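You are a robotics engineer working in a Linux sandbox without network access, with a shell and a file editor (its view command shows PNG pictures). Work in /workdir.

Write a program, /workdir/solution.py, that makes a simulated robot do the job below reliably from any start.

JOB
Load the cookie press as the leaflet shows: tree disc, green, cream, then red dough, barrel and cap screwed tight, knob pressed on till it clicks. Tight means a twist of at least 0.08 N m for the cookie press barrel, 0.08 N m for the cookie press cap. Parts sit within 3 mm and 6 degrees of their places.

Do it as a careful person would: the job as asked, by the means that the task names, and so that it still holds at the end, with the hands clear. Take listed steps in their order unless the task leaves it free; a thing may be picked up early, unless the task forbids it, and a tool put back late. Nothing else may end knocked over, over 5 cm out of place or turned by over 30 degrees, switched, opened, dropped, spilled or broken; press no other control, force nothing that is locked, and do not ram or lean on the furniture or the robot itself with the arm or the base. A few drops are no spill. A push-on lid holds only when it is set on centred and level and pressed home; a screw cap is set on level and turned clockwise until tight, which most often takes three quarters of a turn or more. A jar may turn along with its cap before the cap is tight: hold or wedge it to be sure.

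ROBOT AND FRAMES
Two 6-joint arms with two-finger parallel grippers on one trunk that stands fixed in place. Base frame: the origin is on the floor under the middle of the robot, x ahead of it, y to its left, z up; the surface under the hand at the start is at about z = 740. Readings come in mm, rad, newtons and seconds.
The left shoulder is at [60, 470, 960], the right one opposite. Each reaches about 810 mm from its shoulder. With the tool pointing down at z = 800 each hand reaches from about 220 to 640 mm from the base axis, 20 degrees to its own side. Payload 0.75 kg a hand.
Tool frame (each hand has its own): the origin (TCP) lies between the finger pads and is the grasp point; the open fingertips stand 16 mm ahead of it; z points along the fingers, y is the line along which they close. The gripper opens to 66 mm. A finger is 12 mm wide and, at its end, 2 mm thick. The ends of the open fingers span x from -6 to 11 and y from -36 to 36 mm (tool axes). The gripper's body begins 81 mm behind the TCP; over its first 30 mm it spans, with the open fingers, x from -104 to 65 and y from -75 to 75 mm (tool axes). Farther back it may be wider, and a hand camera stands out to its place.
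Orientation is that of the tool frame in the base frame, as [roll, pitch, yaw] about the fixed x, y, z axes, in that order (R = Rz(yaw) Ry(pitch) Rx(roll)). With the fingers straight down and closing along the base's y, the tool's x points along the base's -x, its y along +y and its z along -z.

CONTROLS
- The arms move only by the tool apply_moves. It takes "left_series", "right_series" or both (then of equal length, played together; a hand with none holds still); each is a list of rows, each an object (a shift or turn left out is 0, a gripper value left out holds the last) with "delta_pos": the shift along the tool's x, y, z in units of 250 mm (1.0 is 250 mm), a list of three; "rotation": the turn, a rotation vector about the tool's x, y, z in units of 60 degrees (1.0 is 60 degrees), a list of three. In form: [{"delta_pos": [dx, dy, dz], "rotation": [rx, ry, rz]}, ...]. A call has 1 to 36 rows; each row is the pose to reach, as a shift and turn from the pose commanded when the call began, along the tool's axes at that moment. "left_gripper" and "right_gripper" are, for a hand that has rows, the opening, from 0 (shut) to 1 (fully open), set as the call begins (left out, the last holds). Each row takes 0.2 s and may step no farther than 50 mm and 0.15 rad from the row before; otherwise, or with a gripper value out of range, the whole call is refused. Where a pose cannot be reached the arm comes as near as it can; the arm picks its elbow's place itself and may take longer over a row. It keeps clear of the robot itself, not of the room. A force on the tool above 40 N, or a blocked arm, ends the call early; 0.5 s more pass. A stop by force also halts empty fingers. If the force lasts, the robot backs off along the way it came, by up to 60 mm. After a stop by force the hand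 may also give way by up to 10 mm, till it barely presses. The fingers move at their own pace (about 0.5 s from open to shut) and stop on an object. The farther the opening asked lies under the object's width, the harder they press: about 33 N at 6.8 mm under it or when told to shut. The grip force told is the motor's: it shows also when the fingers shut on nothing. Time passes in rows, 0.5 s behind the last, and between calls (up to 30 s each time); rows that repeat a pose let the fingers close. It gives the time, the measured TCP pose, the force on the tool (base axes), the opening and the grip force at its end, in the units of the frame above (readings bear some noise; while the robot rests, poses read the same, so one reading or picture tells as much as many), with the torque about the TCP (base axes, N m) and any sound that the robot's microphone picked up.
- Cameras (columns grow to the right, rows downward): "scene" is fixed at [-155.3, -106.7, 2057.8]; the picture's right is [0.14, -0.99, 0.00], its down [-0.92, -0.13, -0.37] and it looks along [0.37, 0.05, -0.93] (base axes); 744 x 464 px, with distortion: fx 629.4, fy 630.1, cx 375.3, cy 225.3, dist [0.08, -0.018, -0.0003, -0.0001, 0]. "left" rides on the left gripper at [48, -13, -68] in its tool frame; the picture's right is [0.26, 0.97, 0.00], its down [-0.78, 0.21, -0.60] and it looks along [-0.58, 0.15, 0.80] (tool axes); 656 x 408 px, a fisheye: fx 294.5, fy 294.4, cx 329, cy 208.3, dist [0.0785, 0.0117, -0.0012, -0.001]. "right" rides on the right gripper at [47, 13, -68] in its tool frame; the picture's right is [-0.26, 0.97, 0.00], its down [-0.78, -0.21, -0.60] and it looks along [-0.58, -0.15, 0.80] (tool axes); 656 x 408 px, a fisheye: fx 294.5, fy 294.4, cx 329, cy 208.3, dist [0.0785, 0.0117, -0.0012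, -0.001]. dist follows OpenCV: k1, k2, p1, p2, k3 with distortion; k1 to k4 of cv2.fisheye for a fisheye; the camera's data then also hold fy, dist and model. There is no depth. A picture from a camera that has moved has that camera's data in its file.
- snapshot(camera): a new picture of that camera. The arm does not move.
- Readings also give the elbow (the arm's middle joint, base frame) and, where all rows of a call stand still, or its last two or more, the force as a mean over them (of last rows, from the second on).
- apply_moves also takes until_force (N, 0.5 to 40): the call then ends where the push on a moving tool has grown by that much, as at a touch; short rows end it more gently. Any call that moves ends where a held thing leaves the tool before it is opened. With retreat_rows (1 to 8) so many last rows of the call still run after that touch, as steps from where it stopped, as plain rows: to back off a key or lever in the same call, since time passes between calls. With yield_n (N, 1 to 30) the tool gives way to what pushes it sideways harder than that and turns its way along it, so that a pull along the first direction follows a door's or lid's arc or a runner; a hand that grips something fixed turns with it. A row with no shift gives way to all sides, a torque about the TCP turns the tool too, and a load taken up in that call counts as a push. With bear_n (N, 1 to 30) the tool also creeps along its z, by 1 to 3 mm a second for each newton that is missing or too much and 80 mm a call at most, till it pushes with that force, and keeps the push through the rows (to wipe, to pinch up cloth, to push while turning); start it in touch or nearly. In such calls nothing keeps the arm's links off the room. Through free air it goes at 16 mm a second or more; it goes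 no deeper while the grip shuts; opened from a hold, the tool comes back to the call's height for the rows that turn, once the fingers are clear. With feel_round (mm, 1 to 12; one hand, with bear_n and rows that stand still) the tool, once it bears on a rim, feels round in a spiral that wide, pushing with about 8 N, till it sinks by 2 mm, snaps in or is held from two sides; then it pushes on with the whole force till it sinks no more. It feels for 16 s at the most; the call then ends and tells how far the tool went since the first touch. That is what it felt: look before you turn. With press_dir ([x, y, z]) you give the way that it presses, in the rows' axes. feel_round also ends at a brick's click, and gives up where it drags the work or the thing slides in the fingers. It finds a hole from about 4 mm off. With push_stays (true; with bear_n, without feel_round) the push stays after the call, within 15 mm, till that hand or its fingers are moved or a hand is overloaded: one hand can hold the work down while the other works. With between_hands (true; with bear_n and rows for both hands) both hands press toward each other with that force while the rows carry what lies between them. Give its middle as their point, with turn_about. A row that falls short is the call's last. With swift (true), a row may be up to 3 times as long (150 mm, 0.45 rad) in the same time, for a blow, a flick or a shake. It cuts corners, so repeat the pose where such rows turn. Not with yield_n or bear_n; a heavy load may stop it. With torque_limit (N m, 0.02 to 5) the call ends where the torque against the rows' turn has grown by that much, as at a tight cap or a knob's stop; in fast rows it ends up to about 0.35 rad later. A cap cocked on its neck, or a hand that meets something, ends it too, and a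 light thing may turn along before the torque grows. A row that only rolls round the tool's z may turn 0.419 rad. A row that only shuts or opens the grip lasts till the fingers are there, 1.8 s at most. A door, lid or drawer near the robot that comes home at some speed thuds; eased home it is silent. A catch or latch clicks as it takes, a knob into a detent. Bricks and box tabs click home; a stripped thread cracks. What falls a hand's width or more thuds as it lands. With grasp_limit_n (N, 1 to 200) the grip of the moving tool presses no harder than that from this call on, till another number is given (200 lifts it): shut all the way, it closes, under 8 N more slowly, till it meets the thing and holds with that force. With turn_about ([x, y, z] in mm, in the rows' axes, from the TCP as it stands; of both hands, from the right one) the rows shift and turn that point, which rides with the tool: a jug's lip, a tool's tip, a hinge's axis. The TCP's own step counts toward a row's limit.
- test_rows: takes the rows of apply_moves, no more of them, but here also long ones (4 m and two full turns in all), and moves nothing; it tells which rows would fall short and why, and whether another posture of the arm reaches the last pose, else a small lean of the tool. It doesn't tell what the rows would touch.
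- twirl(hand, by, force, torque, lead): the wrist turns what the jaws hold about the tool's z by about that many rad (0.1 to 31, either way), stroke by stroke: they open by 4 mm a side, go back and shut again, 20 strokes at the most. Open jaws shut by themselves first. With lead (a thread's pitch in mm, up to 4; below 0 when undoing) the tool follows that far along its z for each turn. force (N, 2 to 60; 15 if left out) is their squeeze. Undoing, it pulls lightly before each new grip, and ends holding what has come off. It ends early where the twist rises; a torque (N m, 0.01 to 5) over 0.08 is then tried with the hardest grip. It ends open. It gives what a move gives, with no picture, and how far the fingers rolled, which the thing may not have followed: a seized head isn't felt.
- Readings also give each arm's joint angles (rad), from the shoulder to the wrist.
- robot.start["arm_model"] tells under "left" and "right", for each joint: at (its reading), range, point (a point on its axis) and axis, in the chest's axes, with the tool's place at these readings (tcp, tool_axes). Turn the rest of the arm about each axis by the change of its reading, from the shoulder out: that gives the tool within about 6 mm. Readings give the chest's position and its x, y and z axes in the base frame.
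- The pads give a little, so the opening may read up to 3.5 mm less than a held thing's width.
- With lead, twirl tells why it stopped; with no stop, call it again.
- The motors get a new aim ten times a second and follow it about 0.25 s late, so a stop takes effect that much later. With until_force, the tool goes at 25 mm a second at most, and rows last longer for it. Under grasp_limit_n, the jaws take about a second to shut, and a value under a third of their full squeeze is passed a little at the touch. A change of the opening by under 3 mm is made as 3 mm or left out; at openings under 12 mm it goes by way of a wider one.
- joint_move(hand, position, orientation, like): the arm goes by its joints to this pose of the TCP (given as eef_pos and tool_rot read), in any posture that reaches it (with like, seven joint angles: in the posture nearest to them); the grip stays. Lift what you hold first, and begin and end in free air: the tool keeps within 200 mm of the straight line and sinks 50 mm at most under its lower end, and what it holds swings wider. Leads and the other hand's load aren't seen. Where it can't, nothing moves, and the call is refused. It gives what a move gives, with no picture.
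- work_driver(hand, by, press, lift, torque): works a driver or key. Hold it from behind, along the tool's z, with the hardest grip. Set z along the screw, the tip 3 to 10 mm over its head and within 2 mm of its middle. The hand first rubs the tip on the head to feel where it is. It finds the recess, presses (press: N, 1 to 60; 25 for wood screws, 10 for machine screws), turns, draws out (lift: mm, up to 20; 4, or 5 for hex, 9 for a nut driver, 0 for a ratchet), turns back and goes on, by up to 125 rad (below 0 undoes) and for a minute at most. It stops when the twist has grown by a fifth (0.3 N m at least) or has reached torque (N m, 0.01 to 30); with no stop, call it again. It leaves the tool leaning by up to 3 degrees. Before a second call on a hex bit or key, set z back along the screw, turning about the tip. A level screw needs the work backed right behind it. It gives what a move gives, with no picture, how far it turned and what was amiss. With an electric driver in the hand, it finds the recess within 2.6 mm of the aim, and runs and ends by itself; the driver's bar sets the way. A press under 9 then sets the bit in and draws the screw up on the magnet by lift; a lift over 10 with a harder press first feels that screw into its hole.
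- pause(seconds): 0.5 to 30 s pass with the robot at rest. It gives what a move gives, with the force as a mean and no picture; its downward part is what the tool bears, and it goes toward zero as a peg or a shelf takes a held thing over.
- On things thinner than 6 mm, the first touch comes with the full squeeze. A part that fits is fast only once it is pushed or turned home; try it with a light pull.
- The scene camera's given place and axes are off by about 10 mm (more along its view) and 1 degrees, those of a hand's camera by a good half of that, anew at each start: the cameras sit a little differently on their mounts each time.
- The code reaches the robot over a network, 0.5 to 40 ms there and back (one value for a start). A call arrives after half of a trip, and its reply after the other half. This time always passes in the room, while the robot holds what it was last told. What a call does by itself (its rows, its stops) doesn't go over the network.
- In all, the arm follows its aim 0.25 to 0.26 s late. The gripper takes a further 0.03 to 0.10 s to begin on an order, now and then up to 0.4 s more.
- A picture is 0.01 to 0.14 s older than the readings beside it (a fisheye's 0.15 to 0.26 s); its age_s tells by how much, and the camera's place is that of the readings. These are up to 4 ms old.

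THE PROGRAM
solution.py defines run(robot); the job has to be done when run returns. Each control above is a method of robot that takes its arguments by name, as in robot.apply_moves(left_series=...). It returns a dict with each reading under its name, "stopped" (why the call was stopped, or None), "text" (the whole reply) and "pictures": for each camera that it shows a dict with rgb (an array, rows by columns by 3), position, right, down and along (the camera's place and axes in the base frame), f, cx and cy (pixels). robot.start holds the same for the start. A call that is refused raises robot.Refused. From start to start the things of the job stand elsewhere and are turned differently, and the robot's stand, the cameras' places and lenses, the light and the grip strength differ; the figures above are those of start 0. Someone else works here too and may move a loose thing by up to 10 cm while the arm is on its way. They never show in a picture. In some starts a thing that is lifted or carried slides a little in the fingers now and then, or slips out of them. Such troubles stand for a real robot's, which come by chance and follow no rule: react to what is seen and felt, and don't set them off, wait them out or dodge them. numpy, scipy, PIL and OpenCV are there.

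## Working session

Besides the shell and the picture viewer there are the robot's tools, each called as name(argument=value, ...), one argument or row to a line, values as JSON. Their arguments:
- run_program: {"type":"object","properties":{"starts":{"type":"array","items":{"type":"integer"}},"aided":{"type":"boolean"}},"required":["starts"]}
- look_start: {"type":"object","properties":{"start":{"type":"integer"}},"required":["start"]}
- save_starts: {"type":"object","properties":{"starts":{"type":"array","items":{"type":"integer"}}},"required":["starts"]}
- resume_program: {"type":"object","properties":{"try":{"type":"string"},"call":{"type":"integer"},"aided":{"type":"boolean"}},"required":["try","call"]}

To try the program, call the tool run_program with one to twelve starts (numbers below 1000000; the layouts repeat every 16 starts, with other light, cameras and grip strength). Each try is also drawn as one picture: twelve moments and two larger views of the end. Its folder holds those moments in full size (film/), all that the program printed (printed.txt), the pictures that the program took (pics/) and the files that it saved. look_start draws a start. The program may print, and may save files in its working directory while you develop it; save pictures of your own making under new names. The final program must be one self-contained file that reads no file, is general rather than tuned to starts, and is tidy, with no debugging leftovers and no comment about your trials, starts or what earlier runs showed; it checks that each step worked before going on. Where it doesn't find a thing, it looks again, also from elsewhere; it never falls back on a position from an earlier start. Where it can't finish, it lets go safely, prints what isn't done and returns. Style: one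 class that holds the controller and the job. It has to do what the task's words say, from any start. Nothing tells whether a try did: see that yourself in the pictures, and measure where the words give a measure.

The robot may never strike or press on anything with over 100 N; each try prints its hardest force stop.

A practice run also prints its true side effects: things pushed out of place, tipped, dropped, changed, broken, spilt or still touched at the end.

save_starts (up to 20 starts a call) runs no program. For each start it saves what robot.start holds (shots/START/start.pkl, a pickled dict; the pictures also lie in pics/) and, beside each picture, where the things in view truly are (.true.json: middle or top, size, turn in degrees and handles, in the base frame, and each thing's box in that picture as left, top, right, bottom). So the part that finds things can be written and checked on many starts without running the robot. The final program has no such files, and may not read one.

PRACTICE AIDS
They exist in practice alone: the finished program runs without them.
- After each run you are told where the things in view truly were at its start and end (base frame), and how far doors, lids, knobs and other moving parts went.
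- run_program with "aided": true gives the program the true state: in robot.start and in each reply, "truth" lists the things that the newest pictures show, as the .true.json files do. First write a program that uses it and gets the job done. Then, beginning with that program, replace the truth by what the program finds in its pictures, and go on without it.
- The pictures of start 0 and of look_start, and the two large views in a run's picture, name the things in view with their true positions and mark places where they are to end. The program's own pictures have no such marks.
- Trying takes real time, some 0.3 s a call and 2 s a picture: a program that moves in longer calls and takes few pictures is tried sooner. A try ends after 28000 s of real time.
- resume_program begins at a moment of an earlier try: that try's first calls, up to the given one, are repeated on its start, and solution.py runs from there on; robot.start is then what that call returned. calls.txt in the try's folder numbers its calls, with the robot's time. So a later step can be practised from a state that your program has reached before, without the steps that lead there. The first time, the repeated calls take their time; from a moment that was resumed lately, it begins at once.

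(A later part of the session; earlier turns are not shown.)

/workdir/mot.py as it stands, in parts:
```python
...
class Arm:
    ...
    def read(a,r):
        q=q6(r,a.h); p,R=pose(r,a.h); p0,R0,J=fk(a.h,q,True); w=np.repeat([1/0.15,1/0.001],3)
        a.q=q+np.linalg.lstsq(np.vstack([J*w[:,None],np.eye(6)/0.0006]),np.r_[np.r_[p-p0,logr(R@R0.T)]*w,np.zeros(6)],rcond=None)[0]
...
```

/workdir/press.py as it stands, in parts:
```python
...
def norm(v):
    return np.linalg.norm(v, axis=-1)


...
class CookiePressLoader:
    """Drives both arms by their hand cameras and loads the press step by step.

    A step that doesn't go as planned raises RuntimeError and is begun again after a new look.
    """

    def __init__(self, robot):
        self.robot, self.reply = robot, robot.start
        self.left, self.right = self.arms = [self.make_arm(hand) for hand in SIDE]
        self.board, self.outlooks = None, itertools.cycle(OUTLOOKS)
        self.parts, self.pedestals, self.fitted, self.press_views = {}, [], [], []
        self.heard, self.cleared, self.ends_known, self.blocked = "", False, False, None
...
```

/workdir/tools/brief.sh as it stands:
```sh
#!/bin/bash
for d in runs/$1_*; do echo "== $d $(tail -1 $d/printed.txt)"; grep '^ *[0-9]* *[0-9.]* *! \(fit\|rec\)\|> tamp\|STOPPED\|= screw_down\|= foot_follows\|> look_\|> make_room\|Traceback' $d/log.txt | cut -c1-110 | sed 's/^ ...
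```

run_program(
  starts=[134,143,144,145,146,147,148,149,150,151,152,153],
  aided=true,
)

```text
start 134: the program ran to its end; ended at 1215 s after 643 calls; force stops 0; side effects: none; picture: runs/053_start134/film.png
truly, at the start (base frame, mm): cookie press foot middle [556.0, -15.0, 764.0], turned -56.0 degrees; tree disc middle [481.0, 259.0, 761.0], turned -50.0 degrees; chilled green dough middle [396.0, -372.0, 764.0], turned 73.0 degrees; chilled cream dough middle [577.0, -272.0, 764.0], turned -4.0 degrees; chilled red dough middle [452.0, -105.0, 764.0], turned 127.0 degrees; cookie press plunger middle [611.0, -185.0, 800.0], turned 151.0 degrees; cookie press barrel middle [668.0, 265.0, 772.0], turned -1.0 degrees; cookie press cap middle [608.0, -340.0, 763.0], turned -86.0 degrees; cookie press knob middle [625.0, 350.0, 764.0], turned 96.0 degrees; flower disc middle [480.0, 174.0, 761.0], turned -50.0 degrees; star disc middle [481.0, 344.0, 761.0], turned -50.0 degrees
truly, at the end (base frame, mm): cookie press foot middle [427.0, -172.0, 764.0], turned 168.0 degrees; chilled green dough middle [429.0, -173.0, 778.0], turned 12.0 degrees; chilled cream dough middle [426.0, -172.0, 806.0], turned 116.0 degrees; chilled red dough middle [426.0, -173.0, 834.0], turned -125.0 degrees; cookie press plunger middle [428.0, -173.0, 898.0], turned 101.0 degrees; cookie press barrel middle [427.0, -172.0, 827.0], turned 22.0 degrees; cookie press cap middle [427.0, -172.0, 890.0], turned -44.0 degrees; cookie press knob middle [428.0, -173.0, 950.0], turned -143.0 degrees; star disc middle [481.0, 344.0, 761.0], turned -50.0 degrees
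The cookie press is loaded.
1214.7 real 1630

start 143: the program ran to its end; ended at 1100 s after 589 calls; force stops 0; side effects: none; picture: runs/053_start143/film.png
truly, at the start (base frame, mm): cookie press foot middle [394.0, 41.0, 764.0], turned 158.0 degrees; tree disc middle [335.0, 295.0, 761.0], turned -50.0 degrees; chilled green dough middle [283.0, 82.0, 764.0], turned 51.0 degrees; chilled cream dough middle [376.0, -65.0, 764.0], turned 6.0 degrees; chilled red dough middle [210.0, -141.0, 758.0], turned 89.0 degrees; cookie press plunger middle [517.0, 85.0, 800.0], turned -68.0 degrees; cookie press barrel middle [525.0, 206.0, 772.0], turned -156.0 degrees; cookie press cap middle [490.0, -67.0, 763.0], turned 89.0 degrees; cookie press knob middle [535.0, 360.0, 764.0], turned -174.0 degrees; blue work board middle [405.0, 50.0, 750.0], turned -90.0 degrees; star disc middle [335.0, 380.0, 761.0], turned -50.0 degrees; flower disc middle [335.0, 210.0, 761.0], turned -50.0 degrees; cookie press leaflet middle [719.0, 78.0, 873.0], turned -85.0 degrees
truly, at the end (base frame, mm): cookie press foot middle [344.0, -219.0, 764.0], turned -136.0 degrees; chilled green dough middle [345.0, -221.0, 778.0], turned -165.0 degrees; chilled cream dough middle [345.0, -220.0, 806.0], turned -83.0 degrees; chilled red dough middle [343.0, -219.0, 834.0], turned 12.0 degrees; cookie press plunger middle [344.0, -220.0, 898.0], turned 171.0 degrees; cookie press barrel middle [344.0, -219.0, 827.0], turned -11.0 degrees; cookie press cap middle [344.0, -219.0, 890.0], turned -36.0 degrees; cookie press knob middle [344.0, -219.0, 950.0], turned 127.0 degrees; star disc middle [335.0, 380.0, 761.0], turned -50.0 degrees; flower disc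 middle [335.0, 210.0, 761.0], turned -50.0 degrees
The cookie press is loaded.
1099.8 real 1522

start 144: the program ran to its end; ended at 2145 s after 1029 calls; force stops 0; side effects: none; picture: runs/053_start144/film.png
truly, at the start (base frame, mm): cookie press foot middle [456.0, 67.0, 764.0], turned 44.0 degrees; tree disc middle [284.0, 237.0, 761.0], turned -50.0 degrees; chilled green dough middle [286.0, -287.0, 764.0], turned 69.0 degrees; chilled cream dough middle [223.0, -379.0, 764.0], turned 76.0 degrees; chilled red dough middle [367.0, -135.0, 764.0], turned -33.0 degrees; cookie press plunger middle [502.0, -222.0, 800.0], turned -163.0 degrees; cookie press barrel middle [499.0, 208.0, 772.0], turned 123.0 degrees; cookie press cap middle [447.0, -355.0, 763.0], turned 107.0 degrees; cookie press knob middle [405.0, 321.0, 764.0], turned -21.0 degrees; flower disc middle [285.0, 152.0, 761.0], turned -50.0 degrees; blue work board middle [356.0, -7.0, 750.0], turned -90.0 degrees; star disc middle [283.0, 322.0, 761.0], turned -50.0 degrees; cookie press leaflet middle [685.0, 18.0, 873.0], turned -89.0 degrees
truly, at the end (base frame, mm): cookie press foot middle [290.0, -45.0, 764.0], turned -107.0 degrees; tree disc middle [290.0, -46.0, 762.0], turned 90.0 degrees; chilled green dough middle [291.0, -45.0, 778.0], turned -88.0 degrees; chilled cream dough middle [289.0, -46.0, 806.0], turned -58.0 degrees; chilled red dough middle [291.0, -46.0, 834.0], turned -59.0 degrees; cookie press plunger middle [290.0, -46.0, 898.0], turned 164.0 degrees; cookie press barrel middle [290.0, -45.0, 827.0], turned -92.0 degrees; cookie press cap middle [290.0, -45.0, 890.0], turned 70.0 degrees; cookie press knob middle [290.0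, -46.0, 950.0], turned 34.0 degrees; star disc middle [283.0, 322.0, 761.0], turned -50.0 degrees; flower disc middle [281.0, 177.0, 758.0], turned -48.0 degrees
The cookie press is loaded.
2145.5 real 2528

start 145: the program ran to its end; ended at 984 s after 529 calls; force stops 0; side effects: none; picture: runs/053_start145/film.png
truly, at the start (base frame, mm): cookie press foot middle [541.0, -127.0, 764.0], turned -162.0 degrees; tree disc middle [385.0, 145.0, 761.0], turned -50.0 degrees; chilled green dough middle [489.0, -477.0, 764.0], turned 46.0 degrees; chilled cream dough middle [448.0, -218.0, 764.0], turned 7.0 degrees; chilled red dough middle [362.0, -213.0, 764.0], turned -130.0 degrees; cookie press plunger middle [511.0, -226.0, 800.0], turned 125.0 degrees; cookie press barrel middle [579.0, 38.0, 772.0], turned -143.0 degrees; cookie press cap middle [552.0, -341.0, 763.0], turned 77.0 degrees; cookie press knob middle [577.0, 189.0, 764.0], turned 23.0 degrees; flower disc middle [385.0, 60.0, 761.0], turned -50.0 degrees; blue work board middle [455.0, -100.0, 750.0], turned -90.0 degrees; star disc middle [385.0, 230.0, 761.0], turned -50.0 degrees; cookie press leaflet middle [788.0, -82.0, 873.0], turned -85.0 degrees
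truly, at the end (base frame, mm): cookie press foot middle [333.0, -105.0, 764.0], turned 141.0 degrees; chilled green dough middle [332.0, -106.0, 778.0], turned -19.0 degrees; chilled cream dough middle [332.0, -105.0, 806.0], turned -51.0 degrees; chilled red dough middle [334.0, -105.0, 834.0], turned -101.0 degrees; cookie press plunger middle [332.0, -106.0, 898.0], turned 61.0 degrees; cookie press barrel middle [333.0, -105.0, 827.0], turned -79.0 degrees; cookie press cap middle [333.0, -105.0, 890.0], turned -84.0 degrees; cookie press knob middle [332.0, -106.0, 950.0], turned -176.0 degrees; star disc middle [385.0, 230.0, 761.0], turned -50.0 degrees
The cookie press is loaded.
984.0 real 1360

start 146: the program ran to its end; ended at 1357 s after 697 calls; force stops 0; side effects: none; picture: runs/053_start146/film.png
truly, at the start (base frame, mm): cookie press foot middle [488.0, 27.0, 764.0], turned -141.0 degrees; tree disc middle [330.0, 312.0, 761.0], turned -50.0 degrees; chilled green dough middle [430.0, -345.0, 760.0], turned -175.0 degrees; chilled cream dough middle [433.0, -201.0, 764.0], turned -13.0 degrees; chilled red dough middle [239.0, -252.0, 764.0], turned -160.0 degrees; cookie press plunger middle [513.0, 231.0, 800.0], turned -108.0 degrees; cookie press barrel middle [534.0, 161.0, 772.0], turned -122.0 degrees; cookie press cap middle [540.0, -262.0, 763.0], turned -151.0 degrees; cookie press knob middle [402.0, 398.0, 764.0], turned 15.0 degrees; flower disc middle [330.0, 227.0, 761.0], turned -50.0 degrees; blue work board middle [400.0, 67.0, 750.0], turned -90.0 degrees; star disc middle [330.0, 397.0, 761.0], turned -50.0 degrees; cookie press leaflet middle [738.0, 70.0, 873.0], turned -79.0 degrees
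truly, at the end (base frame, mm): cookie press foot middle [284.0, -89.0, 764.0], turned -59.0 degrees; chilled green dough middle [284.0, -89.0, 778.0], turned -130.0 degrees; chilled cream dough middle [285.0, -89.0, 806.0], turned -63.0 degrees; chilled red dough middle [284.0, -89.0, 834.0], turned 152.0 degrees; cookie press plunger middle [285.0, -89.0, 898.0], turned -76.0 degrees; cookie press barrel middle [284.0, -89.0, 827.0], turned 56.0 degrees; cookie press cap middle [284.0, -89.0, 890.0], turned -92.0 degrees; cookie press knob middle [285.0, -89.0, 950.0], turned -138.0 degrees; star disc middle [330.0, 397.0, 761.0], turned -50.0 degrees; flower disc middle [330.0, 227.0, 761.0], turned -50.0 degrees
The cookie press is loaded.
1356.7 real 1723

start 147: the program ran to its end; ended at 1068 s after 569 calls; force stops 0; side effects: none; picture: runs/053_start147/film.png
truly, at the start (base frame, mm): cookie press foot middle [359.0, 119.0, 764.0], turned 10.0 degrees; tree disc middle [385.0, 345.0, 761.0], turned -50.0 degrees; chilled green dough middle [550.0, -268.0, 764.0], turned -81.0 degrees; chilled cream dough middle [439.0, -207.0, 764.0], turned 99.0 degrees; chilled red dough middle [419.0, -46.0, 764.0], turned -64.0 degrees; cookie press plunger middle [573.0, 20.0, 800.0], turned -17.0 degrees; cookie press barrel middle [599.0, 142.0, 772.0], turned -145.0 degrees; cookie press cap middle [575.0, -50.0, 763.0], turned -90.0 degrees; cookie press knob middle [556.0, 465.0, 764.0], turned 106.0 degrees; flower disc middle [385.0, 260.0, 761.0], turned -50.0 degrees; star disc middle [385.0, 430.0, 761.0], turned -50.0 degrees; blue work board middle [455.0, 100.0, 750.0], turned -90.0 degrees; cookie press leaflet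 middle [772.0, 114.0, 873.0], turned -90.0 degrees
truly, at the end (base frame, mm): cookie press foot middle [334.0, -188.0, 764.0], turned 21.0 degrees; chilled green dough middle [333.0, -188.0, 778.0], turned 72.0 degrees; chilled cream dough middle [334.0, -189.0, 806.0], turned 15.0 degrees; chilled red dough middle [332.0, -188.0, 834.0], turned 72.0 degrees; cookie press plunger middle [334.0, -188.0, 898.0], turned -109.0 degrees; cookie press barrel middle [334.0, -188.0, 827.0], turned 95.0 degrees; cookie press cap middle [334.0, -188.0, 890.0], turned -141.0 degrees; cookie press knob middle [334.0, -188.0, 950.0], turned 64.0 degrees; star disc middle [385.0, 430.0, 761.0], turned -50.0 degrees; flower disc middle [385.0, 260.0, 761.0], turned -50.0 degrees
The cookie press is loaded.
1068.1 real 1444

start 148: the program ran to its end; ended at 973 s after 545 calls; force stops 0; side effects: none; picture: runs/053_start148/film.png
truly, at the start (base frame, mm): cookie press foot middle [427.0, -113.0, 764.0], turned -41.0 degrees; tree disc middle [384.0, 161.0, 761.0], turned -51.0 degrees; chilled green dough middle [305.0, -103.0, 764.0], turned -150.0 degrees; chilled cream dough middle [442.0, -358.0, 764.0], turned 119.0 degrees; chilled red dough middle [460.0, -294.0, 764.0], turned 37.0 degrees; cookie press plunger middle [532.0, -282.0, 800.0], turned -106.0 degrees; cookie press barrel middle [507.0, 120.0, 772.0], turned -95.0 degrees; cookie press cap middle [575.0, -126.0, 763.0], turned -81.0 degrees; cookie press knob middle [544.0, 256.0, 764.0], turned -41.0 degrees; flower disc middle [383.0, 76.0, 761.0], turned -51.0 degrees; star disc middle [385.0, 246.0, 761.0], turned -51.0 degrees; blue work board middle [451.0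, -84.0, 750.0], turned -91.0 degrees
truly, at the end (base frame, mm): cookie press foot middle [325.0, -237.0, 764.0], turned 156.0 degrees; chilled green dough middle [325.0, -238.0, 778.0], turned 71.0 degrees; chilled cream dough middle [325.0, -236.0, 806.0], turned -106.0 degrees; chilled red dough middle [324.0, -238.0, 834.0], turned -80.0 degrees; cookie press plunger middle [325.0, -237.0, 898.0], turned 132.0 degrees; cookie press barrel middle [325.0, -237.0, 827.0], turned -153.0 degrees; cookie press cap middle [325.0, -237.0, 890.0], turned 129.0 degrees; cookie press knob middle [325.0, -237.0, 950.0], turned -64.0 degrees; star disc middle [385.0, 246.0, 761.0], turned -51.0 degrees
The cookie press is loaded.
973.0 real 1356

start 149: the program ran to its end; ended at 931 s after 515 calls; force stops 0; side effects: none; picture: runs/053_start149/film.png
truly, at the start (base frame, mm): cookie press foot middle [575.0, 32.0, 764.0], turned -140.0 degrees; tree disc middle [432.0, 208.0, 761.0], turned -52.0 degrees; chilled green dough middle [378.0, -116.0, 764.0], turned 22.0 degrees; chilled cream dough middle [447.0, -387.0, 764.0], turned 101.0 degrees; chilled red dough middle [509.0, -166.0, 764.0], turned -62.0 degrees; cookie press plunger middle [613.0, -213.0, 800.0], turned -110.0 degrees; cookie press barrel middle [576.0, 136.0, 772.0], turned -136.0 degrees; cookie press cap middle [570.0, -290.0, 763.0], turned 92.0 degrees; cookie press knob middle [565.0, 298.0, 764.0], turned -178.0 degrees; star disc middle [435.0, 293.0, 761.0], turned -52.0 degrees; flower disc middle [430.0, 123.0, 761.0], turned -52.0 degrees; blue work board middle [496.0, -39.0, 750.0], turned -92.0 degrees
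truly, at the end (base frame, mm): cookie press foot middle [369.0, -211.0, 764.0], turned -59.0 degrees; chilled green dough middle [369.0, -210.0, 778.0], turned -49.0 degrees; chilled cream dough middle [370.0, -210.0, 806.0], turned 16.0 degrees; chilled red dough middle [370.0, -212.0, 834.0], turned -50.0 degrees; cookie press plunger middle [369.0, -212.0, 898.0], turned -136.0 degrees; cookie press barrel middle [369.0, -211.0, 827.0], turned -2.0 degrees; cookie press cap middle [369.0, -211.0, 890.0], turned -154.0 degrees; cookie press knob middle [369.0, -212.0, 950.0], turned 135.0 degrees; star disc middle [435.0, 293.0, 761.0], turned -52.0 degrees
The cookie press is loaded.
931.4 real 1381

start 150: the program ran to its end; ended at 1270 s after 670 calls; force stops 0; side effects: none; picture: runs/053_start150/film.png
truly, at the start (base frame, mm): cookie press foot middle [556.0, -15.0, 764.0], turned -56.0 degrees; tree disc middle [481.0, 259.0, 761.0], turned -50.0 degrees; chilled green dough middle [396.0, -372.0, 764.0], turned 73.0 degrees; chilled cream dough middle [577.0, -272.0, 764.0], turned -4.0 degrees; chilled red dough middle [452.0, -105.0, 764.0], turned 127.0 degrees; cookie press plunger middle [611.0, -184.0, 800.0], turned 151.0 degrees; cookie press barrel middle [668.0, 265.0, 772.0], turned -1.0 degrees; cookie press cap middle [608.0, -339.0, 763.0], turned -86.0 degrees; cookie press knob middle [625.0, 351.0, 764.0], turned 96.0 degrees; flower disc middle [480.0, 174.0, 761.0], turned -50.0 degrees; blue work board middle [549.0, 14.0, 750.0], turned -90.0 degrees; star disc middle [481.0, 344.0, 761.0], turned -50.0 degrees
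truly, at the end (base frame, mm): cookie press foot middle [426.0, -170.0, 764.0], turned 141.0 degrees; chilled green dough middle [427.0, -171.0, 778.0], turned -22.0 degrees; chilled cream dough middle [427.0, -170.0, 806.0], turned 102.0 degrees; chilled red dough middle [426.0, -171.0, 834.0], turned -141.0 degrees; cookie press plunger middle [426.0, -171.0, 898.0], turned 112.0 degrees; cookie press barrel middle [426.0, -170.0, 827.0], turned 32.0 degrees; cookie press cap middle [426.0, -170.0, 890.0], turned -42.0 degrees; cookie press knob middle [426.0, -171.0, 950.0], turned -142.0 degrees; star disc middle [481.0, 344.0, 761.0], turned -50.0 degrees
The cookie press is loaded.
1270.2 real 1779

start 151: the program ran to its end; ended at 1140 s after 603 calls; force stops 0; side effects: none; picture: runs/053_start151/film.png
truly, at the start (base frame, mm): cookie press foot middle [343.0, -5.0, 764.0], turned -112.0 degrees; tree disc middle [335.0, 224.0, 761.0], turned -50.0 degrees; chilled green dough middle [386.0, -258.0, 764.0], turned 16.0 degrees; chilled cream dough middle [252.0, -285.0, 764.0], turned 116.0 degrees; chilled red dough middle [326.0, -360.0, 764.0], turned 61.0 degrees; cookie press plunger middle [473.0, -334.0, 800.0], turned 105.0 degrees; cookie press barrel middle [547.0, 265.0, 772.0], turned 58.0 degrees; cookie press cap middle [488.0, -262.0, 763.0], turned -153.0 degrees; cookie press knob middle [497.0, 357.0, 764.0], turned -38.0 degrees; flower disc middle [335.0, 139.0, 761.0], turned -50.0 degrees; star disc middle [335.0, 309.0, 761.0], turned -50.0 degrees; blue work board middle [405.0, -20.0, 750.0], turned -90.0 degrees
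truly, at the end (base frame, mm): cookie press foot middle [312.0, -83.0, 764.0], turned 70.0 degrees; chilled green dough middle [312.0, -81.0, 778.0], turned -41.0 degrees; chilled cream dough middle [313.0, -84.0, 806.0], turned 60.0 degrees; chilled red dough middle [311.0, -84.0, 834.0], turned 7.0 degrees; cookie press plunger middle [312.0, -84.0, 898.0], turned 45.0 degrees; cookie press barrel middle [312.0, -83.0, 827.0], turned -171.0 degrees; cookie press cap middle [312.0, -83.0, 890.0], turned 154.0 degrees; cookie press knob middle [312.0, -84.0, 950.0], turned 165.0 degrees; star disc middle [335.0, 309.0, 761.0], turned -50.0 degrees; flower disc middle [335.0, 139.0, 761.0], turned -50.0 degrees
The cookie press is loaded.
1140.1 real 1628

start 152: the program ran to its end; ended at 1112 s after 602 calls; force stops 0; side effects: none; picture: runs/053_start152/film.png
truly, at the start (base frame, mm): cookie press foot middle [332.0, -131.0, 764.0], turned -153.0 degrees; tree disc middle [338.0, 148.0, 761.0], turned -50.0 degrees; chilled green dough middle [262.0, -471.0, 764.0], turned -85.0 degrees; chilled cream dough middle [453.0, -469.0, 764.0], turned 166.0 degrees; chilled red dough middle [421.0, -190.0, 764.0], turned 83.0 degrees; cookie press plunger middle [558.0, -182.0, 800.0], turned -22.0 degrees; cookie press barrel middle [567.0, 166.0, 772.0], turned 64.0 degrees; cookie press cap middle [515.0, -274.0, 763.0], turned 47.0 degrees; cookie press knob middle [513.0, 248.0, 764.0], turned -16.0 degrees; flower disc middle [338.0, 63.0, 761.0], turned -50.0 degrees; blue work board middle [409.0, -97.0, 750.0], turned -90.0 degrees; star disc middle [337.0, 233.0, 761.0], turned -50.0 degrees; cookie press leaflet middle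 [707.0, -135.0, 873.0], turned -86.0 degrees
truly, at the end (base frame, mm): cookie press foot middle [284.0, -101.0, 764.0], turned 166.0 degrees; tree disc middle [284.0, -100.0, 762.0], turned 8.0 degrees; chilled green dough middle [283.0, -102.0, 778.0], turned -142.0 degrees; chilled cream dough middle [283.0, -102.0, 806.0], turned 86.0 degrees; chilled red dough middle [285.0, -102.0, 834.0], turned 13.0 degrees; cookie press plunger middle [284.0, -101.0, 898.0], turned 95.0 degrees; cookie press barrel middle [284.0, -101.0, 827.0], turned -37.0 degrees; cookie press cap middle [284.0, -101.0, 890.0], turned -18.0 degrees; cookie press knob middle [284.0, -101.0, 950.0], turned 22.0 degrees; star disc middle [337.0, 233.0, 761.0], turned -50.0 degrees
The cookie press is loaded.
1111.8 real 1536

start 153: the program ran to its end; ended at 1166 s after 620 calls; force stops 0; side effects: none; picture: runs/053_start153/film.png
truly, at the start (base frame, mm): cookie press foot middle [447.0, -76.0, 764.0], turned 46.0 degrees; tree disc middle [371.0, 168.0, 761.0], turned -50.0 degrees; chilled green dough middle [311.0, -67.0, 764.0], turned -112.0 degrees; chilled cream dough middle [423.0, -228.0, 764.0], turned 149.0 degrees; chilled red dough middle [485.0, -357.0, 764.0], turned 78.0 degrees; cookie press plunger middle [511.0, -263.0, 800.0], turned -151.0 degrees; cookie press barrel middle [585.0, -54.0, 772.0], turned -172.0 degrees; cookie press cap middle [560.0, -348.0, 763.0], turned -175.0 degrees; cookie press knob middle [550.0, 233.0, 764.0], turned -158.0 degrees; flower disc middle [372.0, 83.0, 761.0], turned -50.0 degrees; star disc middle [371.0, 253.0, 761.0], turned -50.0 degrees; blue work board middle [443.0, -77.0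, 750.0], turned -90.0 degrees
truly, at the end (base frame, mm): cookie press foot middle [409.0, -105.0, 764.0], turned 127.0 degrees; tree disc middle [409.0, -105.0, 762.0], turned 65.0 degrees; chilled green dough middle [410.0, -106.0, 778.0], turned 14.0 degrees; chilled cream dough middle [408.0, -105.0, 806.0], turned -179.0 degrees; chilled red dough middle [409.0, -107.0, 834.0], turned 15.0 degrees; cookie press plunger middle [408.0, -105.0, 898.0], turned 140.0 degrees; cookie press barrel middle [409.0, -105.0, 827.0], turned 40.0 degrees; cookie press cap middle [409.0, -105.0, 890.0], turned -36.0 degrees; cookie press knob middle [408.0, -105.0, 950.0], turned 53.0 degrees; star disc middle [371.0, 253.0, 761.0], turned -50.0 degrees
The cookie press is loaded.
1165.7 real 1623
```

```bash
cd /workdir; grep -n "!\|TRUTH flower\|STOPPED\|HEARD" runs/053_start144/log.txt | cut -c1-170; tools/brief.sh 053 | grep -v '^$' | sed 's/[0-9]* = screw_down  -> True|//g; s/[0-9]* = foot_follows  -> [A-Za-z]*|//g; s/RuntimeError//g' | paste - - | cut -c9-330
```

```text
129: 179  354.9    ! screw_down left RuntimeError('the barrel is not in the hand')
130: 179  354.9  ! fit_barrel barrel RuntimeError('the barrel is not in the hand')
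138: 184  366.2         TRUTH flower [285. 152. 761.] -> [281. 174. 759.] tilt 19 (v44)
150: 232  522.7    ! take_hold left barrel RuntimeError('the barrel is not at its seat')
151: 232  522.7  ! fit_barrel barrel RuntimeError('the barrel is not at its seat')
397: 536 1122.7    ! present right [295.9 -38.7 890.3] RuntimeError('the green has slid in the fingers')
398: 536 1122.7  ! fit_dough green RuntimeError('the green has slid in the fingers')
443: 616 1293.0    HEARD heard: thud
460: 627 1306.5      ! refit cream [v155] 4.00 RuntimeError('the cream is not where it was')
461: 627 1306.5    ! pick cream hop(right g0 lean0 -> None) RuntimeError('the cream is not where it was')
462: 627 1306.5  ! fit_dough cream RuntimeError('the cream is not where it was')
493: 733 1560.6    HEARD heard: thud
577: 806 1669.9    ! present right [295.3 -38.8 949.3] RuntimeError('the cap has slid in the fingers')
578: 806 1669.9  ! fit_cap cap RuntimeError('the cap has slid in the fingers')
742:1011 2105.9    HEARD heard: snap
053_start134 1214.7 real 1630	
053_start143 1099.8 real 1522	
053_start144 2145.5 real 2528	179 ! fit_barrel barrel ('the barrel is not in the hand')|182 > look_round|232 ! fit_barrel barrel ('the barrel is not at its seat')|239 > look_round|536 ! fit_dough green ('the green has slid in the fingers')|546 > look_round|627 ! fit_dough cream ('the cream is not where it was')|628 > loo
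053_start145 984.0 real 1360	
053_start146 1356.7 real 1723	71 (left hand): the held thing left the tool|73 ! fit_disc disc ('the foot has slipped from the hand')|76 > look_for foot|89 ! fit_disc disc ('the foot is not where it was')|90 > look_for foot|
053_start147 1068.1 real 1444	283 ! fit_dough red ('the red is not where it was')|284 > look_for red|
053_start148 973.0 real 1356	356 (right hand): the held thing left the tool|357 STOPPED stopped (right hand): the held thing left the tool|358 ! fit_cap cap ('the cap has slipped from the hand')|361 > look_for cap|
053_start149 931.4 real 1381	
053_start150 1270.2 real 1779	
053_start151 1140.1 real 1628	
053_start152 1111.8 real 1536	
053_start153 1165.7 real 1623	
```

```bash
cd /workdir; sed -n 60,152p runs/053_start144/log.txt | grep -v "ease\|twist lag" | cut -c1-150 | sed 's/  */ /g'
```

```text
 113 225.2 = in_mouth cream -> False 
 113 225.2 = in_mouth red -> False 
 113 225.2 = refit foot [v34,v35,v36] 14.00 -> [299.2 17.2 750.5] t0.1 m0.55 
 113 225.2 = at_seat disc -> [299.1 17.3 763.2] t0.8 m0.62 rise 1.8
 113 225.2 = in_mouth disc -> True 
 113 225.2 = seated disc -> True 
 113 225.2 > fit_barrel barrel
 113 225.2 = plan barrel True -> hop(left g25 lean-50 -> [418.4 109.5 750. ] t0.0) 
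 113 225.2 > pick barrel hop(left g25 lean-50 -> [418.4 109.5 750. ] t0.0)
 115 231.7 = refit barrel [v37] -> [555.4 237.2 772.9] t89.4 m0.58 
 117 234.3 = refit barrel [v38] 4.00 -> [555.3 237.9 773.2] t89.6 m0.56 
 120 238.9 = grip left 0 200 w 45.1 z 784.4
 122 240.9 > put left hop(left g25 lean-50 -> [418.4 109.5 750. ] t0.0)
 125 248.2 truth in hand [-11.5 1.1 25.8] tilt 179 w 45.1
 125 248.2 = gauge left [v39] [-59.9 -0.2 62.7] lean-50.2 mid [-11.9 -0.1 22.7] m0.64
 130 255.7 = grip left 66 w 66.1 z 837.6
 131 257.0 = plan barrel True -> hop(left g0 lean0 -> None) 
 131 257.0 > pick barrel hop(left g0 lean0 -> None)
 133 261.7 TRUTH barrel [411. 113. 827.] -> [413. 110. 813.] tilt 180 (v40)
 133 261.7 = refit barrel [v40] -> [415. 106.1 749.6] t0.1 m0.63 
 135 264.3 = refit barrel [v41] 4.00 -> [416.5 105.6 748.7] t0.3 m0.57 
 138 269.3 = grip left 0 200 w 44.1 z 868.9
 140 271.4 > present left [299.3 17.1 778.5]
 142 274.9 truth in hand [-0.3 -1.7 74. ] tilt 179 w 44.1
 144 277.5 truth in hand [ 0.2 -1. 74. ] tilt 179 w 44.1
 144 277.5 = gauge left [v42,v43] [ 1.7 -0.5 129. ] lean0.1 mid [ 1.7 -0.3 66.5] m0.43
 144 277.5 = refit foot [v43] 10.00 -> [298.6 17.8 750.2] t0.2 m0.70 
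 144 277.5 = present -> . 
 144 277.5 > enter left [299.3 17.1 778.5] .
 156 305.6 = sink left 772.48 0.00 -> 11.03 
 157 307.2 = sink left 790.48 0.00 -> -7.03 
 168 332.1 = sink left 772.48 0.00 -> 2.55 
 168 332.1 > take_hold left barrel
 168 332.1 > screw_down left
 169 333.3 = bear left 12 z 760.3 F [-1.0, 2.6, 1.6]
 175 342.3 = grip left 66 w 66.1 z 886.0
 179 354.9 = grip left 0 w 7.7 z 888.7
 179 354.9 ! screw_down left RuntimeError('the barrel is not in the hand')
 179 354.9 ! fit_barrel barrel RuntimeError('the barrel is not in the hand')
 179 354.9 > recover barrel
 179 354.9 > free_hands 
 181 356.7 = grip left 66 w 66.1 z 889.0
 182 358.9 > look_round 
 184 366.2 TRUTH foot [296. 20. 764.] -> [288. -7. 764.] tilt 0 (v44)
 184 366.2 TRUTH disc [296. 19. 762.] -> [288. -7. 762.] tilt 0 (v44)
 184 366.2 TRUTH barrel [296. 3. 855.] -> [274. 116. 773.] tilt 90 (v44)
 184 366.2 TRUTH flower [285. 152. 761.] -> [281. 174. 759.] tilt 19 (v44)
 225 478.1 = locate [flower,star,green,red] [v44,v45,v46,v47] -> [] 
 225 478.1 > fit_barrel barrel
 225 478.1 > take_hold left barrel
 225 478.1 > inspect left 139.00
 232 522.7 = in_mouth green -> False 
 232 522.7 = in_mouth cream -> False 
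 232 522.7 = in_mouth red -> False 
 232 522.7 = refit foot [v62,v63,v64] 14.00 -> [291.2 -9.8 750.8] t0.1 m0.60 
 232 522.7 = at_seat barrel -> [290.4 -9.3 768.6] t0.6 m0.34 rise 3.8
 232 522.7 = seated barrel -> False 
 232 522.7 = in_mouth barrel -> False 
 232 522.7 ! take_hold left barrel RuntimeError('the barrel is not at its seat')
 232 522.7 ! fit_barrel barrel RuntimeError('the barrel is not at its seat')
 232 522.7 > recover barrel
```

```bash
cd /workdir; cat > /tmp/t43.py <<'E'
import re,glob,numpy as np
rows=[]
for d in sorted(glob.glob('runs/04[5-9]_start*')+glob.glob('runs/05*_start*')):
    try: L=open(d+'/log.txt').read().split('\n')
    except: continue
    name=None
    for i,l in enumerate(L):
        m=re.search(r'> pick (\w+)',l)
        if m: name=m.group(1)
        m=re.search(r'= gauge (\w+) \[(v[v\d,]+)\].*lean *(-?[\d.]+) mid \[(.*?)\] m([\d.]+)',l)
        if m:
            t=[re.search(r'truth in hand \[(.*?)\]',k) for k in L[i-4:i]]; t=[k for k in t if k]
            if t:
                e=np.array(m.group(4).split(),float)-np.array(t[-1].group(1).split(),float)
                rows.append((d[5:],name,m.group(2),float(m.group(3)),e,float(m.group(5)),np.array(t[-1].group(1).split(),float)))
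np.set_printoptions(precision=1,suppress=True)
for n in ('barrel','cap','plunger','knob','green','cream','red','disc','foot'):
    A=[r for r in rows if r[1]==n and (',' in r[2] or n=='foot')]
    E=np.array([r[4] for r in A]); M=np.array([r[5] for r in A]); med=np.median(E,0)
    print(n,len(A),'err med',med,'sd',E.std(0),'m',np.percentile(M,[0,5,50]).round(2).tolist())
    for r in A:
        if np.linalg.norm(r[4]-med)>5 or r[5]<np.median(M)-0.15: print('   ',r[0],r[2],'lean',r[3],'err',r[4],'m',r[5],'true',r[6])
E
python3 /tmp/t43.py
```

```text
barrel 124 err med [ 1.7 -0.4 -0.1] sd [2.1 1.1 2.3] m [0.27, 0.39, 0.49]
    050_start111 v39,v40 lean 0.0 err [ 1.4 -0.4 10.4] m 0.47 true [-0.5  0.2 60.4]
    051_start122 v57,v58 lean -14.7 err [-12.7  -2.    4.4] m 0.31 true [-2.2  2.4 59.4]
    052_start135 v55,v56 lean 9.5 err [9.3 1.6 8.6] m 0.27 true [-3.8 -1.3 56.4]
    052_start138 v66,v67 lean -15.0 err [-12.6  -2.5   4.8] m 0.38 true [-0.2  2.9 57.4]
    053_start144 v42,v43 lean 0.1 err [ 1.5  0.7 -7.5] m 0.43 true [ 0.2 -1.  74. ]
cap 79 err med [ 1.3  0.4 -0.7] sd [0.7 1.6 0.7] m [0.4, 0.41, 0.45]
    045_start67 v83,v84 lean 2.1 err [-1.2 -4.5 -1.9] m 0.48 true [-0.1  4.7  9. ]
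    049_start99 v109,v110 lean 2.0 err [ 0.1 -4.6 -2.3] m 0.42 true [1.1 4.5 8.9]
    050_start115 v84,v85 lean 2.1 err [ 0.2 -4.2 -2.4] m 0.46 true [ 1.6  4.1 10. ]
    053_start147 v96,v97 lean 1.8 err [-0.6 -4.4 -1.9] m 0.42 true [1.1 4.4 9.1]
plunger 78 err med [ 2.   0.5 -2.4] sd [0.8 1.6 0.8] m [0.65, 0.72, 0.77]
    049_start99 v74,v75 lean -0.1 err [ 0.3 -3.9 -4.3] m 0.76 true [ 1.9  3.8 44.6]
    049_start99 v99,v100 lean -0.3 err [ 0.4 -4.2 -3.9] m 0.77 true [ 1.6  4.1 47.8]
    053_start147 v86,v87 lean -0.2 err [ 0.3 -4.1 -4. ] m 0.77 true [ 2.1  4.3 43.2]
knob 77 err med [0.1 0.3 1.2] sd [1.  1.7 0.8] m [0.53, 0.56, 0.63]
    045_start67 v109,v110 lean 1.1 err [-1.7 -5.2  0.1] m 0.75 true [ 4.3  5.1 12.9]
    049_start99 v119,v120 lean -3.0 err [-1.9 -5.  -0.3] m 0.58 true [ 3.1  4.6 16.4]
    050_start115 v94,v95 lean -1.2 err [-1.7 -4.2 -0.2] m 0.63 true [ 4.2  3.8 14.2]
    053_start147 v106,v107 lean 3.2 err [-0.9 -4.3 -1.4] m 0.71 true [ 4.6  4.2 19.1]
green 78 err med [-1.1  0.6  1.5] sd [1.  1.5 1. ] m [0.3, 0.33, 0.37]
    045_start67 v49,v50 lean 0.9 err [-4.3 -3.8  1.7] m 0.38 true [ 3.7  4.1 21.2]
    050_start118 v127,v128 lean -0.2 err [-2.3 -2.6  5.3] m 0.39 true [ 0.6  2.3 19.7]
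cream 78 err med [-0.9  0.5  1.3] sd [0.9 1.4 0.9] m [0.3, 0.32, 0.37]
    045_start67 v56,v57 lean 1.6 err [-3.8 -3.9  1.3] m 0.35 true [ 2.6  4.2 19.3]
red 79 err med [-1.1  0.7  1.7] sd [0.9 1.5 0.9] m [0.3, 0.33, 0.37]
disc 79 err med [ 1.5  0.2 -1.6] sd [0.8 0.8 0.8] m [0.69, 0.74, 0.78]
foot 133 err med [ -0.2   0.  -44.2] sd [15.9  1.1 25.3] m [0.24, 0.37, 0.51]
    045_start65 v25 lean 28.3 err [ 1.5  0.  -0.7] m 0.5 true [ 8.5 -0.2 18.6]
    045_start65 v28 lean 31.3 err [ 0.   2.3 -0.4] m 0.56 true [10.1 -2.1 16. ]
    045_start65 v49 lean 29.4 err [-26.1   0.  -47.8] m 0.51 true [50.3  0.2 91.5]
    045_start67 v43 lean 39.9 err [-37.9   1.  -41.5] m 0.56 true [70.4 -0.7 78.3]
    045_start70 v26 lean 39.8 err [ 0.6  0.2 -1.3] m 0.58 true [ 8.1 -0.  13.8]
    045_start70 v98 lean 54.3 err [-44.2   0.7 -44.4] m 0.24 true [79.3 -0.7 65.2]
    045_start73 v25 lean 21.2 err [-1.4  0.5  1.6] m 0.48 true [ 8.9 -0.8 15.5]
    045_start73 v61 lean 9.2 err [ -8.2   0.1 -54.8] m 0.6 true [18.   0.1 97.6]
    045_start76 v59 lean -10.3 err [  9.8  -1.4 -52.8] m 0.55 true [-14.3   1.5 101.5]
    045_start77 v59 lean -16.8 err [ 20.3  -0.6 -59.2] m 0.35 true [-30.6   0.5  98.2]
    045_start78 v50 lean 21.2 err [ 1.2 -0.4  0.6] m 0.45 true [ 4.8  0.2 15.3]
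    045_start78 v71 lean 10.2 err [ -9.5  -0.9 -54.1] m 0.54 true [ 21.9   0.8 100.6]
    045_start79 v44 lean 20.1 err [-18.4  -0.6 -50.8] m 0.48 true [38.5  0.4 94.8]
    046_start80 v26 lean -22.6 err [ 1.2 -0.4 -1.8] m 0.37 true [ 1.   0.2 16.9]
    046_start80 v62 lean -0.1 err [ -0.4  -0.8 -54.5] m 0.59 true [  3.6   0.9 100.3]
    046_start82 v25 lean 30.5 err [-0.6 -0.6  0.4] m 0.49 true [ 9.6  0.8 14.2]
    046_start82 v49 lean 19.2 err [-17.5  -1.5 -52.3] m 0.53 true [35.6  1.7 97.3]
    046_start84 v25 lean 21.1 err [ 0.5 -0.3 -1. ] m 0.49 true [ 5.4  0.1 16.9]
    046_start84 v46 lean -10.4 err [ 10.5  -0.8 -54.5] m 0.48 true [-16.2   0.7  99.4]
    046_start85 v31 lean 31.2 err [-0.5  2.2  0.6] m 0.52 true [ 9.5 -1.8 16.1]
    046_start85 v55 lean 26.6 err [-23.7  -0.7 -42.7] m 0.4 true [52.1  0.8 91.8]
    046_start86 v26 lean 40.9 err [ 1.5  0.5 -1.4] m 0.54 true [ 7.  -0.2 15.8]
    046_start86 v91 lean 39.2 err [-33.3  -0.8 -42.1] m 0.55 true [67.9  0.8 79.4]
    046_start87 v56 lean -0.6 err [  0.4   0.2 -54.7] m 0.58 true [  1.3  -0.3 102.6]
    046_start88 v25 lean -9.6 err [ 0.9 -0.5  0.9] m 0.56 true [ 0.3  0.3 14. ]
    046_start88 v61 lean -0.1 err [  0.7   0.7 -54.4] m 0.54 true [ 3.7 -0.2 96.6]
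    046_start90 v25 lean -31.5 err [0.3 0.9 0.1] m 0.4 true [-2.1 -1.1 13.6]
    046_start91 v44 lean -20.4 err [ 19.8   0.  -53.7] m 0.46 true [-31.5  -0.1  97.8]
    046_start93 v147 lean 10.0 err [ 0.7  0.7 -1.7] m 0.48 true [ 4.8 -0.5 17.6]
    046_start94 v26 lean 21.1 err [ 0.1  0.1 -0.2] m 0.5 true [ 7.3  0.1 16.5]
    046_start94 v47 lean -20.2 err [ 19.8  -0.7 -53.4] m 0.51 true [-31.5   0.6  98.3]
    046_start95 v44 lean 19.6 err [-18.1   0.3 -51.9] m 0.48 true [37.1 -0.3 95.9]
    048_start93 v58 lean -20.5 err [ 18.8   0.2 -50. ] m 0.46 true [-30.5  -0.3  96.1]
    048_start96 v68 lean 10.3 err [ -9.3   0.6 -55.4] m 0.57 true [ 22.   0. 102.]
    049_start100 v25 lean 21.6 err [-0.7  0.4 -0.6] m 0.49 true [ 7.4 -0.6 17. ]
    049_start100 v47 lean -10.4 err [  7.9   1.  -43.3] m 0.39 true [-17.9  -1.5  96.1]
    049_start100 v98 lean -0.2 err [  0.9  -0.9 -54.7] m 0.58 true [  1.9   1.1 102.4]
    049_start101 v25 lean 40.1 err [-0.9  2.3 -0.7] m 0.57 true [ 9.2 -2.1 15.4]
    049_start101 v50 lean 19.8 err [-17.3   0.4 -51.5] m 0.55 true [39.4 -0.1 94.7]
    049_start102 v26 lean 41.1 err [ 1.3  0.5 -1.4] m 0.56 true [ 7.3 -0.2 16.5]
    049_start102 v67 lean 40.0 err [-35.3  -1.8 -43.7] m 0.63 true [69.3  2.1 79.6]
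    049_start103 v61 lean -10.2 err [ 10.4  -0.4 -53.9] m 0.56 true [-14.1   0.4  98.7]
    049_start104 v25 lean -9.6 err [ 0.4 -1.2  0.6] m 0.59 true [ 1.4  1.1 13.8]
    049_start104 v79 lean -0.3 err [  1.4   0.1 -55.6] m 0.59 true [  2.1  -0.1 100.1]
    049_start105 v25 lean 21.0 err [-0.3  0.5  0.8] m 0.48 true [ 6.5 -0.7 15.9]
    049_start105 v63 lean 9.1 err [ -8.3   0.8 -54.9] m 0.59 true [18.3 -0.8 98.5]
    049_start107 v45 lean -20.2 err [ 19.7  -0.2 -53.7] m 0.48 true [-29.6   0.3  97.3]
    049_start108 v61 lean -0.2 err [  0.5  -0.5 -54.5] m 0.58 true [  3.1   0.1 102.9]
    049_start97 v25 lean 29.8 err [1.  1.1 0.3] m 0.46 true [ 8.7 -1.2 17. ]
    049_start97 v28 lean 31.3 err [ 0.6  1.  -0.3] m 0.58 true [ 6.7 -0.8 15.7]
    049_start97 v50 lean 30.1 err [-26.1  -1.4 -49.2] m 0.55 true [50.7  1.6 89.5]
    049_start98 v25 lean 29.4 err [-0.1 -0.4  1.3] m 0.45 true [ 8.2  0.7 13.3]
    049_start98 v56 lean 19.4 err [-17.9  -1.8 -52.6] m 0.56 true [35.9  2.  96. ]
    049_start99 v44 lean 40.1 err [-37.1  -0.4 -44.4] m 0.47 true [70.   0.6 79.6]
    050_start106 v25 lean -29.1 err [-0.1  2.3  0.2] m 0.43 true [-1.7 -2.2 15.1]
    050_start106 v66 lean 49.3 err [-52.6  -1.6 -50.4] m 0.54 true [92.7  1.7 81.9]
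    050_start109 v60 lean -17.1 err [ 18.6   0.2 -48.8] m 0.34 true [-31.    0.3  98.8]
    050_start110 v26 lean 21.2 err [ 0.   0.7 -0.4] m 0.55 true [ 5.7 -0.4 16.9]
    050_start110 v48 lean -17.4 err [ 17.1  -0.6 -47.5] m 0.4 true [-31.8   0.3  98.6]
    050_start111 v71 lean 19.4 err [-18.4  -0.  -51.8] m 0.53 true [38.1  0.  96.4]
    050_start112 v26 lean 21.3 err [ 0.   0.9 -0.1] m 0.52 true [ 6.3 -0.5 16.6]
    050_start112 v64 lean -0.4 err [ -0.9  -0.1 -54.7] m 0.58 true [  4.7  -0.1 104.4]
    050_start113 v25 lean 30.8 err [ 1.9  0.  -0.1] m 0.58 true [ 6.3 -0.3 15. ]
    050_start113 v28 lean 31.5 err [ 0.6  1.2 -1.1] m 0.49 true [10.1 -1.1 15.6]
    050_start113 v50 lean 30.5 err [-26.   -2.4 -49.8] m 0.51 true [49.6  2.6 90.6]
    050_start114 v25 lean 29.3 err [-1.1 -0.4  1.3] m 0.53 true [ 9.1  0.7 12.2]
    050_start114 v50 lean 19.4 err [-17.9  -1.6 -53.4] m 0.5 true [36.7  1.7 96.8]
    050_start115 v44 lean 43.4 err [-39.2   0.8 -42.1] m 0.41 true [71.5 -0.2 78.5]
    050_start116 v25 lean 21.5 err [-0.5  1.  -0.5] m 0.5 true [ 7.1 -1.2 16.8]
    050_start116 v47 lean -10.3 err [ 10.3   0.2 -52.8] m 0.44 true [-15.9  -0.9  98. ]
    050_start117 v25 lean 39.8 err [-0.3  2.9 -0.7] m 0.59 true [ 8.1 -2.7 15.4]
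    050_start117 v71 lean 28.9 err [-25.    0.8 -48.7] m 0.49 true [53.1 -0.6 92.5]
    050_start118 v62 lean 35.6 err [ 0.8  0.4 -2.6] m 0.58 true [ 8.9 -0.2 19.6]
    050_start118 v121 lean 39.6 err [-35.1  -1.9 -43.5] m 0.62 true [69.   1.8 76.9]
    050_start119 v110 lean -10.4 err [ 10.4  -0.7 -54.4] m 0.53 true [-15.5   1.  101.5]
    051_start120 v25 lean -9.6 err [ 0.3 -0.8  0.3] m 0.6 true [ 3.   0.6 13.8]
    051_start120 v71 lean -0.3 err [  0.    0.6 -53.5] m 0.58 true [  2.9  -0.8 101.1]
    051_start122 v25 lean -30.8 err [0.1 2.5 1.6] m 0.42 true [-3.  -2.3 13.7]
    051_start122 v91 lean 50.1 err [-40.1  -1.8 -37.5] m 0.44 true [79.5  2.  62.7]
    051_start123 v45 lean -16.5 err [ 19.6  -0.7 -50.8] m 0.37 true [-29.6   0.4  98.6]
    051_start124 v61 lean -10.1 err [  9.2  -1.2 -52.9] m 0.51 true [-13.8   1.1 101.2]
    051_start125 v61 lean 9.9 err [ -8.6  -1.2 -53.8] m 0.54 true [ 20.5   1.3 100. ]
    051_start126 v26 lean 21.4 err [-0.2  0.7 -0.4] m 0.51 true [ 8.5 -0.5 17.2]
    051_start126 v48 lean 19.5 err [-17.7  -0.8 -52. ] m 0.48 true [36.   0.9 98.5]
    051_start127 v45 lean 19.8 err [-17.7  -0.8 -52.1] m 0.54 true [39.3  1.1 97.3]
    051_start128 v26 lean 21.4 err [-1.   0.1 -0.6] m 0.51 true [ 8.7 -0.  16. ]
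    051_start128 v73 lean 0.5 err [  0.2   0.1 -70. ] m 0.36 true [  2.   -0.2 126.4]
    051_start129 v25 lean 31.0 err [1.1 0.6 0.5] m 0.57 true [ 7.2 -0.9 17.2]
    051_start129 v28 lean 30.5 err [-0.6  2.2  0.6] m 0.54 true [ 9.2 -2.  15.7]
    051_start129 v50 lean 29.7 err [-25.1   0.2 -47.3] m 0.5 true [50.2 -0.4 90.8]
    051_start130 v25 lean 28.9 err [-1.7 -0.5  0.9] m 0.42 true [10.   0.7 13.2]
    051_start130 v47 lean 19.2 err [-18.3  -1.7 -52.6] m 0.5 true [37.1  1.8 97. ]
    051_start131 v61 lean 39.9 err [-36.2   0.5 -44.2] m 0.41 true [70.7 -0.1 79.1]
    052_start121 v25 lean 20.9 err [-0.4 -0.4  1.8] m 0.51 true [ 6.5  0.2 15.5]
    052_start121 v71 lean 20.0 err [-18.9   0.4 -53.5] m 0.52 true [38.8 -0.4 96. ]
    052_start132 v25 lean 21.1 err [-0.4 -0.2 -0.4] m 0.45 true [ 6.4  0.  17.2]
    052_start132 v47 lean -10.5 err [  9.7  -0.3 -52.4] m 0.48 true [-16.4  -0.1  97.3]
    052_start133 v25 lean 41.6 err [-0.1  2.   0.2] m 0.54 true [ 9.2 -1.8 15.3]
    052_start133 v50 lean -30.2 err [ 22.9   3.7 -39.7] m 0.39 true [-49.2  -4.   91.4]
    052_start135 v87 lean 9.4 err [ -8.9  -0.2 -54.9] m 0.56 true [ 20.1   0.3 100.9]
    052_start136 v25 lean -9.5 err [ 1.  -0.1 -0.1] m 0.56 true [ 1.2 -0.  14.1]
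    052_start136 v71 lean -0.7 err [  1.6   0.  -53.9] m 0.54 true [ 1.1  0.2 99.6]
    052_start137 v25 lean 21.0 err [-1.3 -0.6  1.3] m 0.44 true [ 8.4  0.3 15.9]
    052_start137 v80 lean -20.6 err [ 19.1  -0.7 -50. ] m 0.33 true [-30.5   0.5  98.5]
    052_start138 v25 lean -31.1 err [-1.   2.4  1.1] m 0.45 true [-1.9 -2.2 14.7]
    052_start138 v127 lean 29.6 err [-28.2  -1.1 -45.7] m 0.51 true [55.7  1.2 89.5]
    052_start139 v45 lean -20.2 err [ 19.3   0.4 -54.5] m 0.47 true [-30.8  -0.5  97.7]
    052_start140 v59 lean -0.6 err [  1.   -2.  -54.1] m 0.62 true [ 1.6  2.7 99.1]
    052_start141 v60 lean -16.8 err [ 18.5   0.7 -48.5] m 0.34 true [-31.8  -0.2  96.6]
    052_start142 v26 lean 20.8 err [ 0.1  2.  -1.2] m 0.52 true [ 7.3 -1.9 17.1]
    052_start142 v48 lean -19.9 err [ 20.2   1.4 -53.1] m 0.43 true [-29.9  -1.2  95.7]
    053_start134 v26 lean 39.8 err [ 1.1 -0.1 -2.4] m 0.57 true [ 8.   0.3 15.7]
    053_start134 v67 lean 49.9 err [-39.5   0.4 -39.4] m 0.56 true [79.9 -0.1 70.9]
    053_start143 v45 lean 20.4 err [-19.1  -1.7 -51.2] m 0.43 true [37.8  2.3 95.4]
    053_start144 v26 lean 21.5 err [-0.3  1.  -0.2] m 0.53 true [ 7.9 -0.9 16. ]
    053_start144 v118 lean 0.4 err [ -0.6   0.  -63.9] m 0.45 true [  3.7  -0.2 123.6]
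    053_start145 v25 lean 31.2 err [ 1.6  0.2 -0.8] m 0.54 true [ 6.8 -0.4 17.1]
    053_start145 v28 lean 31.6 err [-0.6  1.9  0.2] m 0.48 true [ 9.2 -1.7 14.4]
    053_start145 v50 lean 30.1 err [-25.9  -1.5 -50. ] m 0.43 true [49.3  1.4 89.2]
    053_start146 v76 lean 19.9 err [-17.9  -1.7 -53.4] m 0.51 true [34.2  2.  95.3]
    053_start147 v44 lean 40.4 err [-38.8   0.9 -44.3] m 0.65 true [70.7 -0.6 79.7]
    053_start148 v25 lean 21.5 err [-0.6  1.2 -0.3] m 0.47 true [ 6.1 -1.4 17.5]
    053_start148 v47 lean -10.1 err [ 10.5   0.  -56.1] m 0.48 true [-18.7   0.5 115.7]
    053_start149 v25 lean 39.8 err [-0.7  2.  -1. ] m 0.6 true [ 8.2 -1.8 14.8]
    053_start149 v50 lean 23.3 err [-20.3   1.1 -52.8] m 0.4 true [38.9 -1.1 97.1]
    053_start150 v26 lean 41.1 err [ 1.7  0.2 -1.5] m 0.52 true [ 7.6  0.1 15.7]
    053_start150 v67 lean 50.9 err [-40.7  -1.3 -38.7] m 0.5 true [77.7  1.2 71.7]
    053_start151 v61 lean -10.1 err [  9.8   0.8 -54.6] m 0.54 true [-10.8  -1.3  95.2]
    053_start152 v25 lean -9.6 err [ 0.6 -0.3 -0.2] m 0.6 true [ 0.9  0.3 15.3]
    053_start152 v63 lean -0.2 err [  1.2   0.6 -55.7] m 0.59 true [  0.8  -0.7 100.5]
    053_start153 v25 lean 21.1 err [-2.  -0.1  1.4] m 0.56 true [ 7.7 -0.2 15.1]
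    053_start153 v63 lean 10.3 err [-10.2  -0.4 -53.4] m 0.59 true [19.6  0.3 97.6]
```

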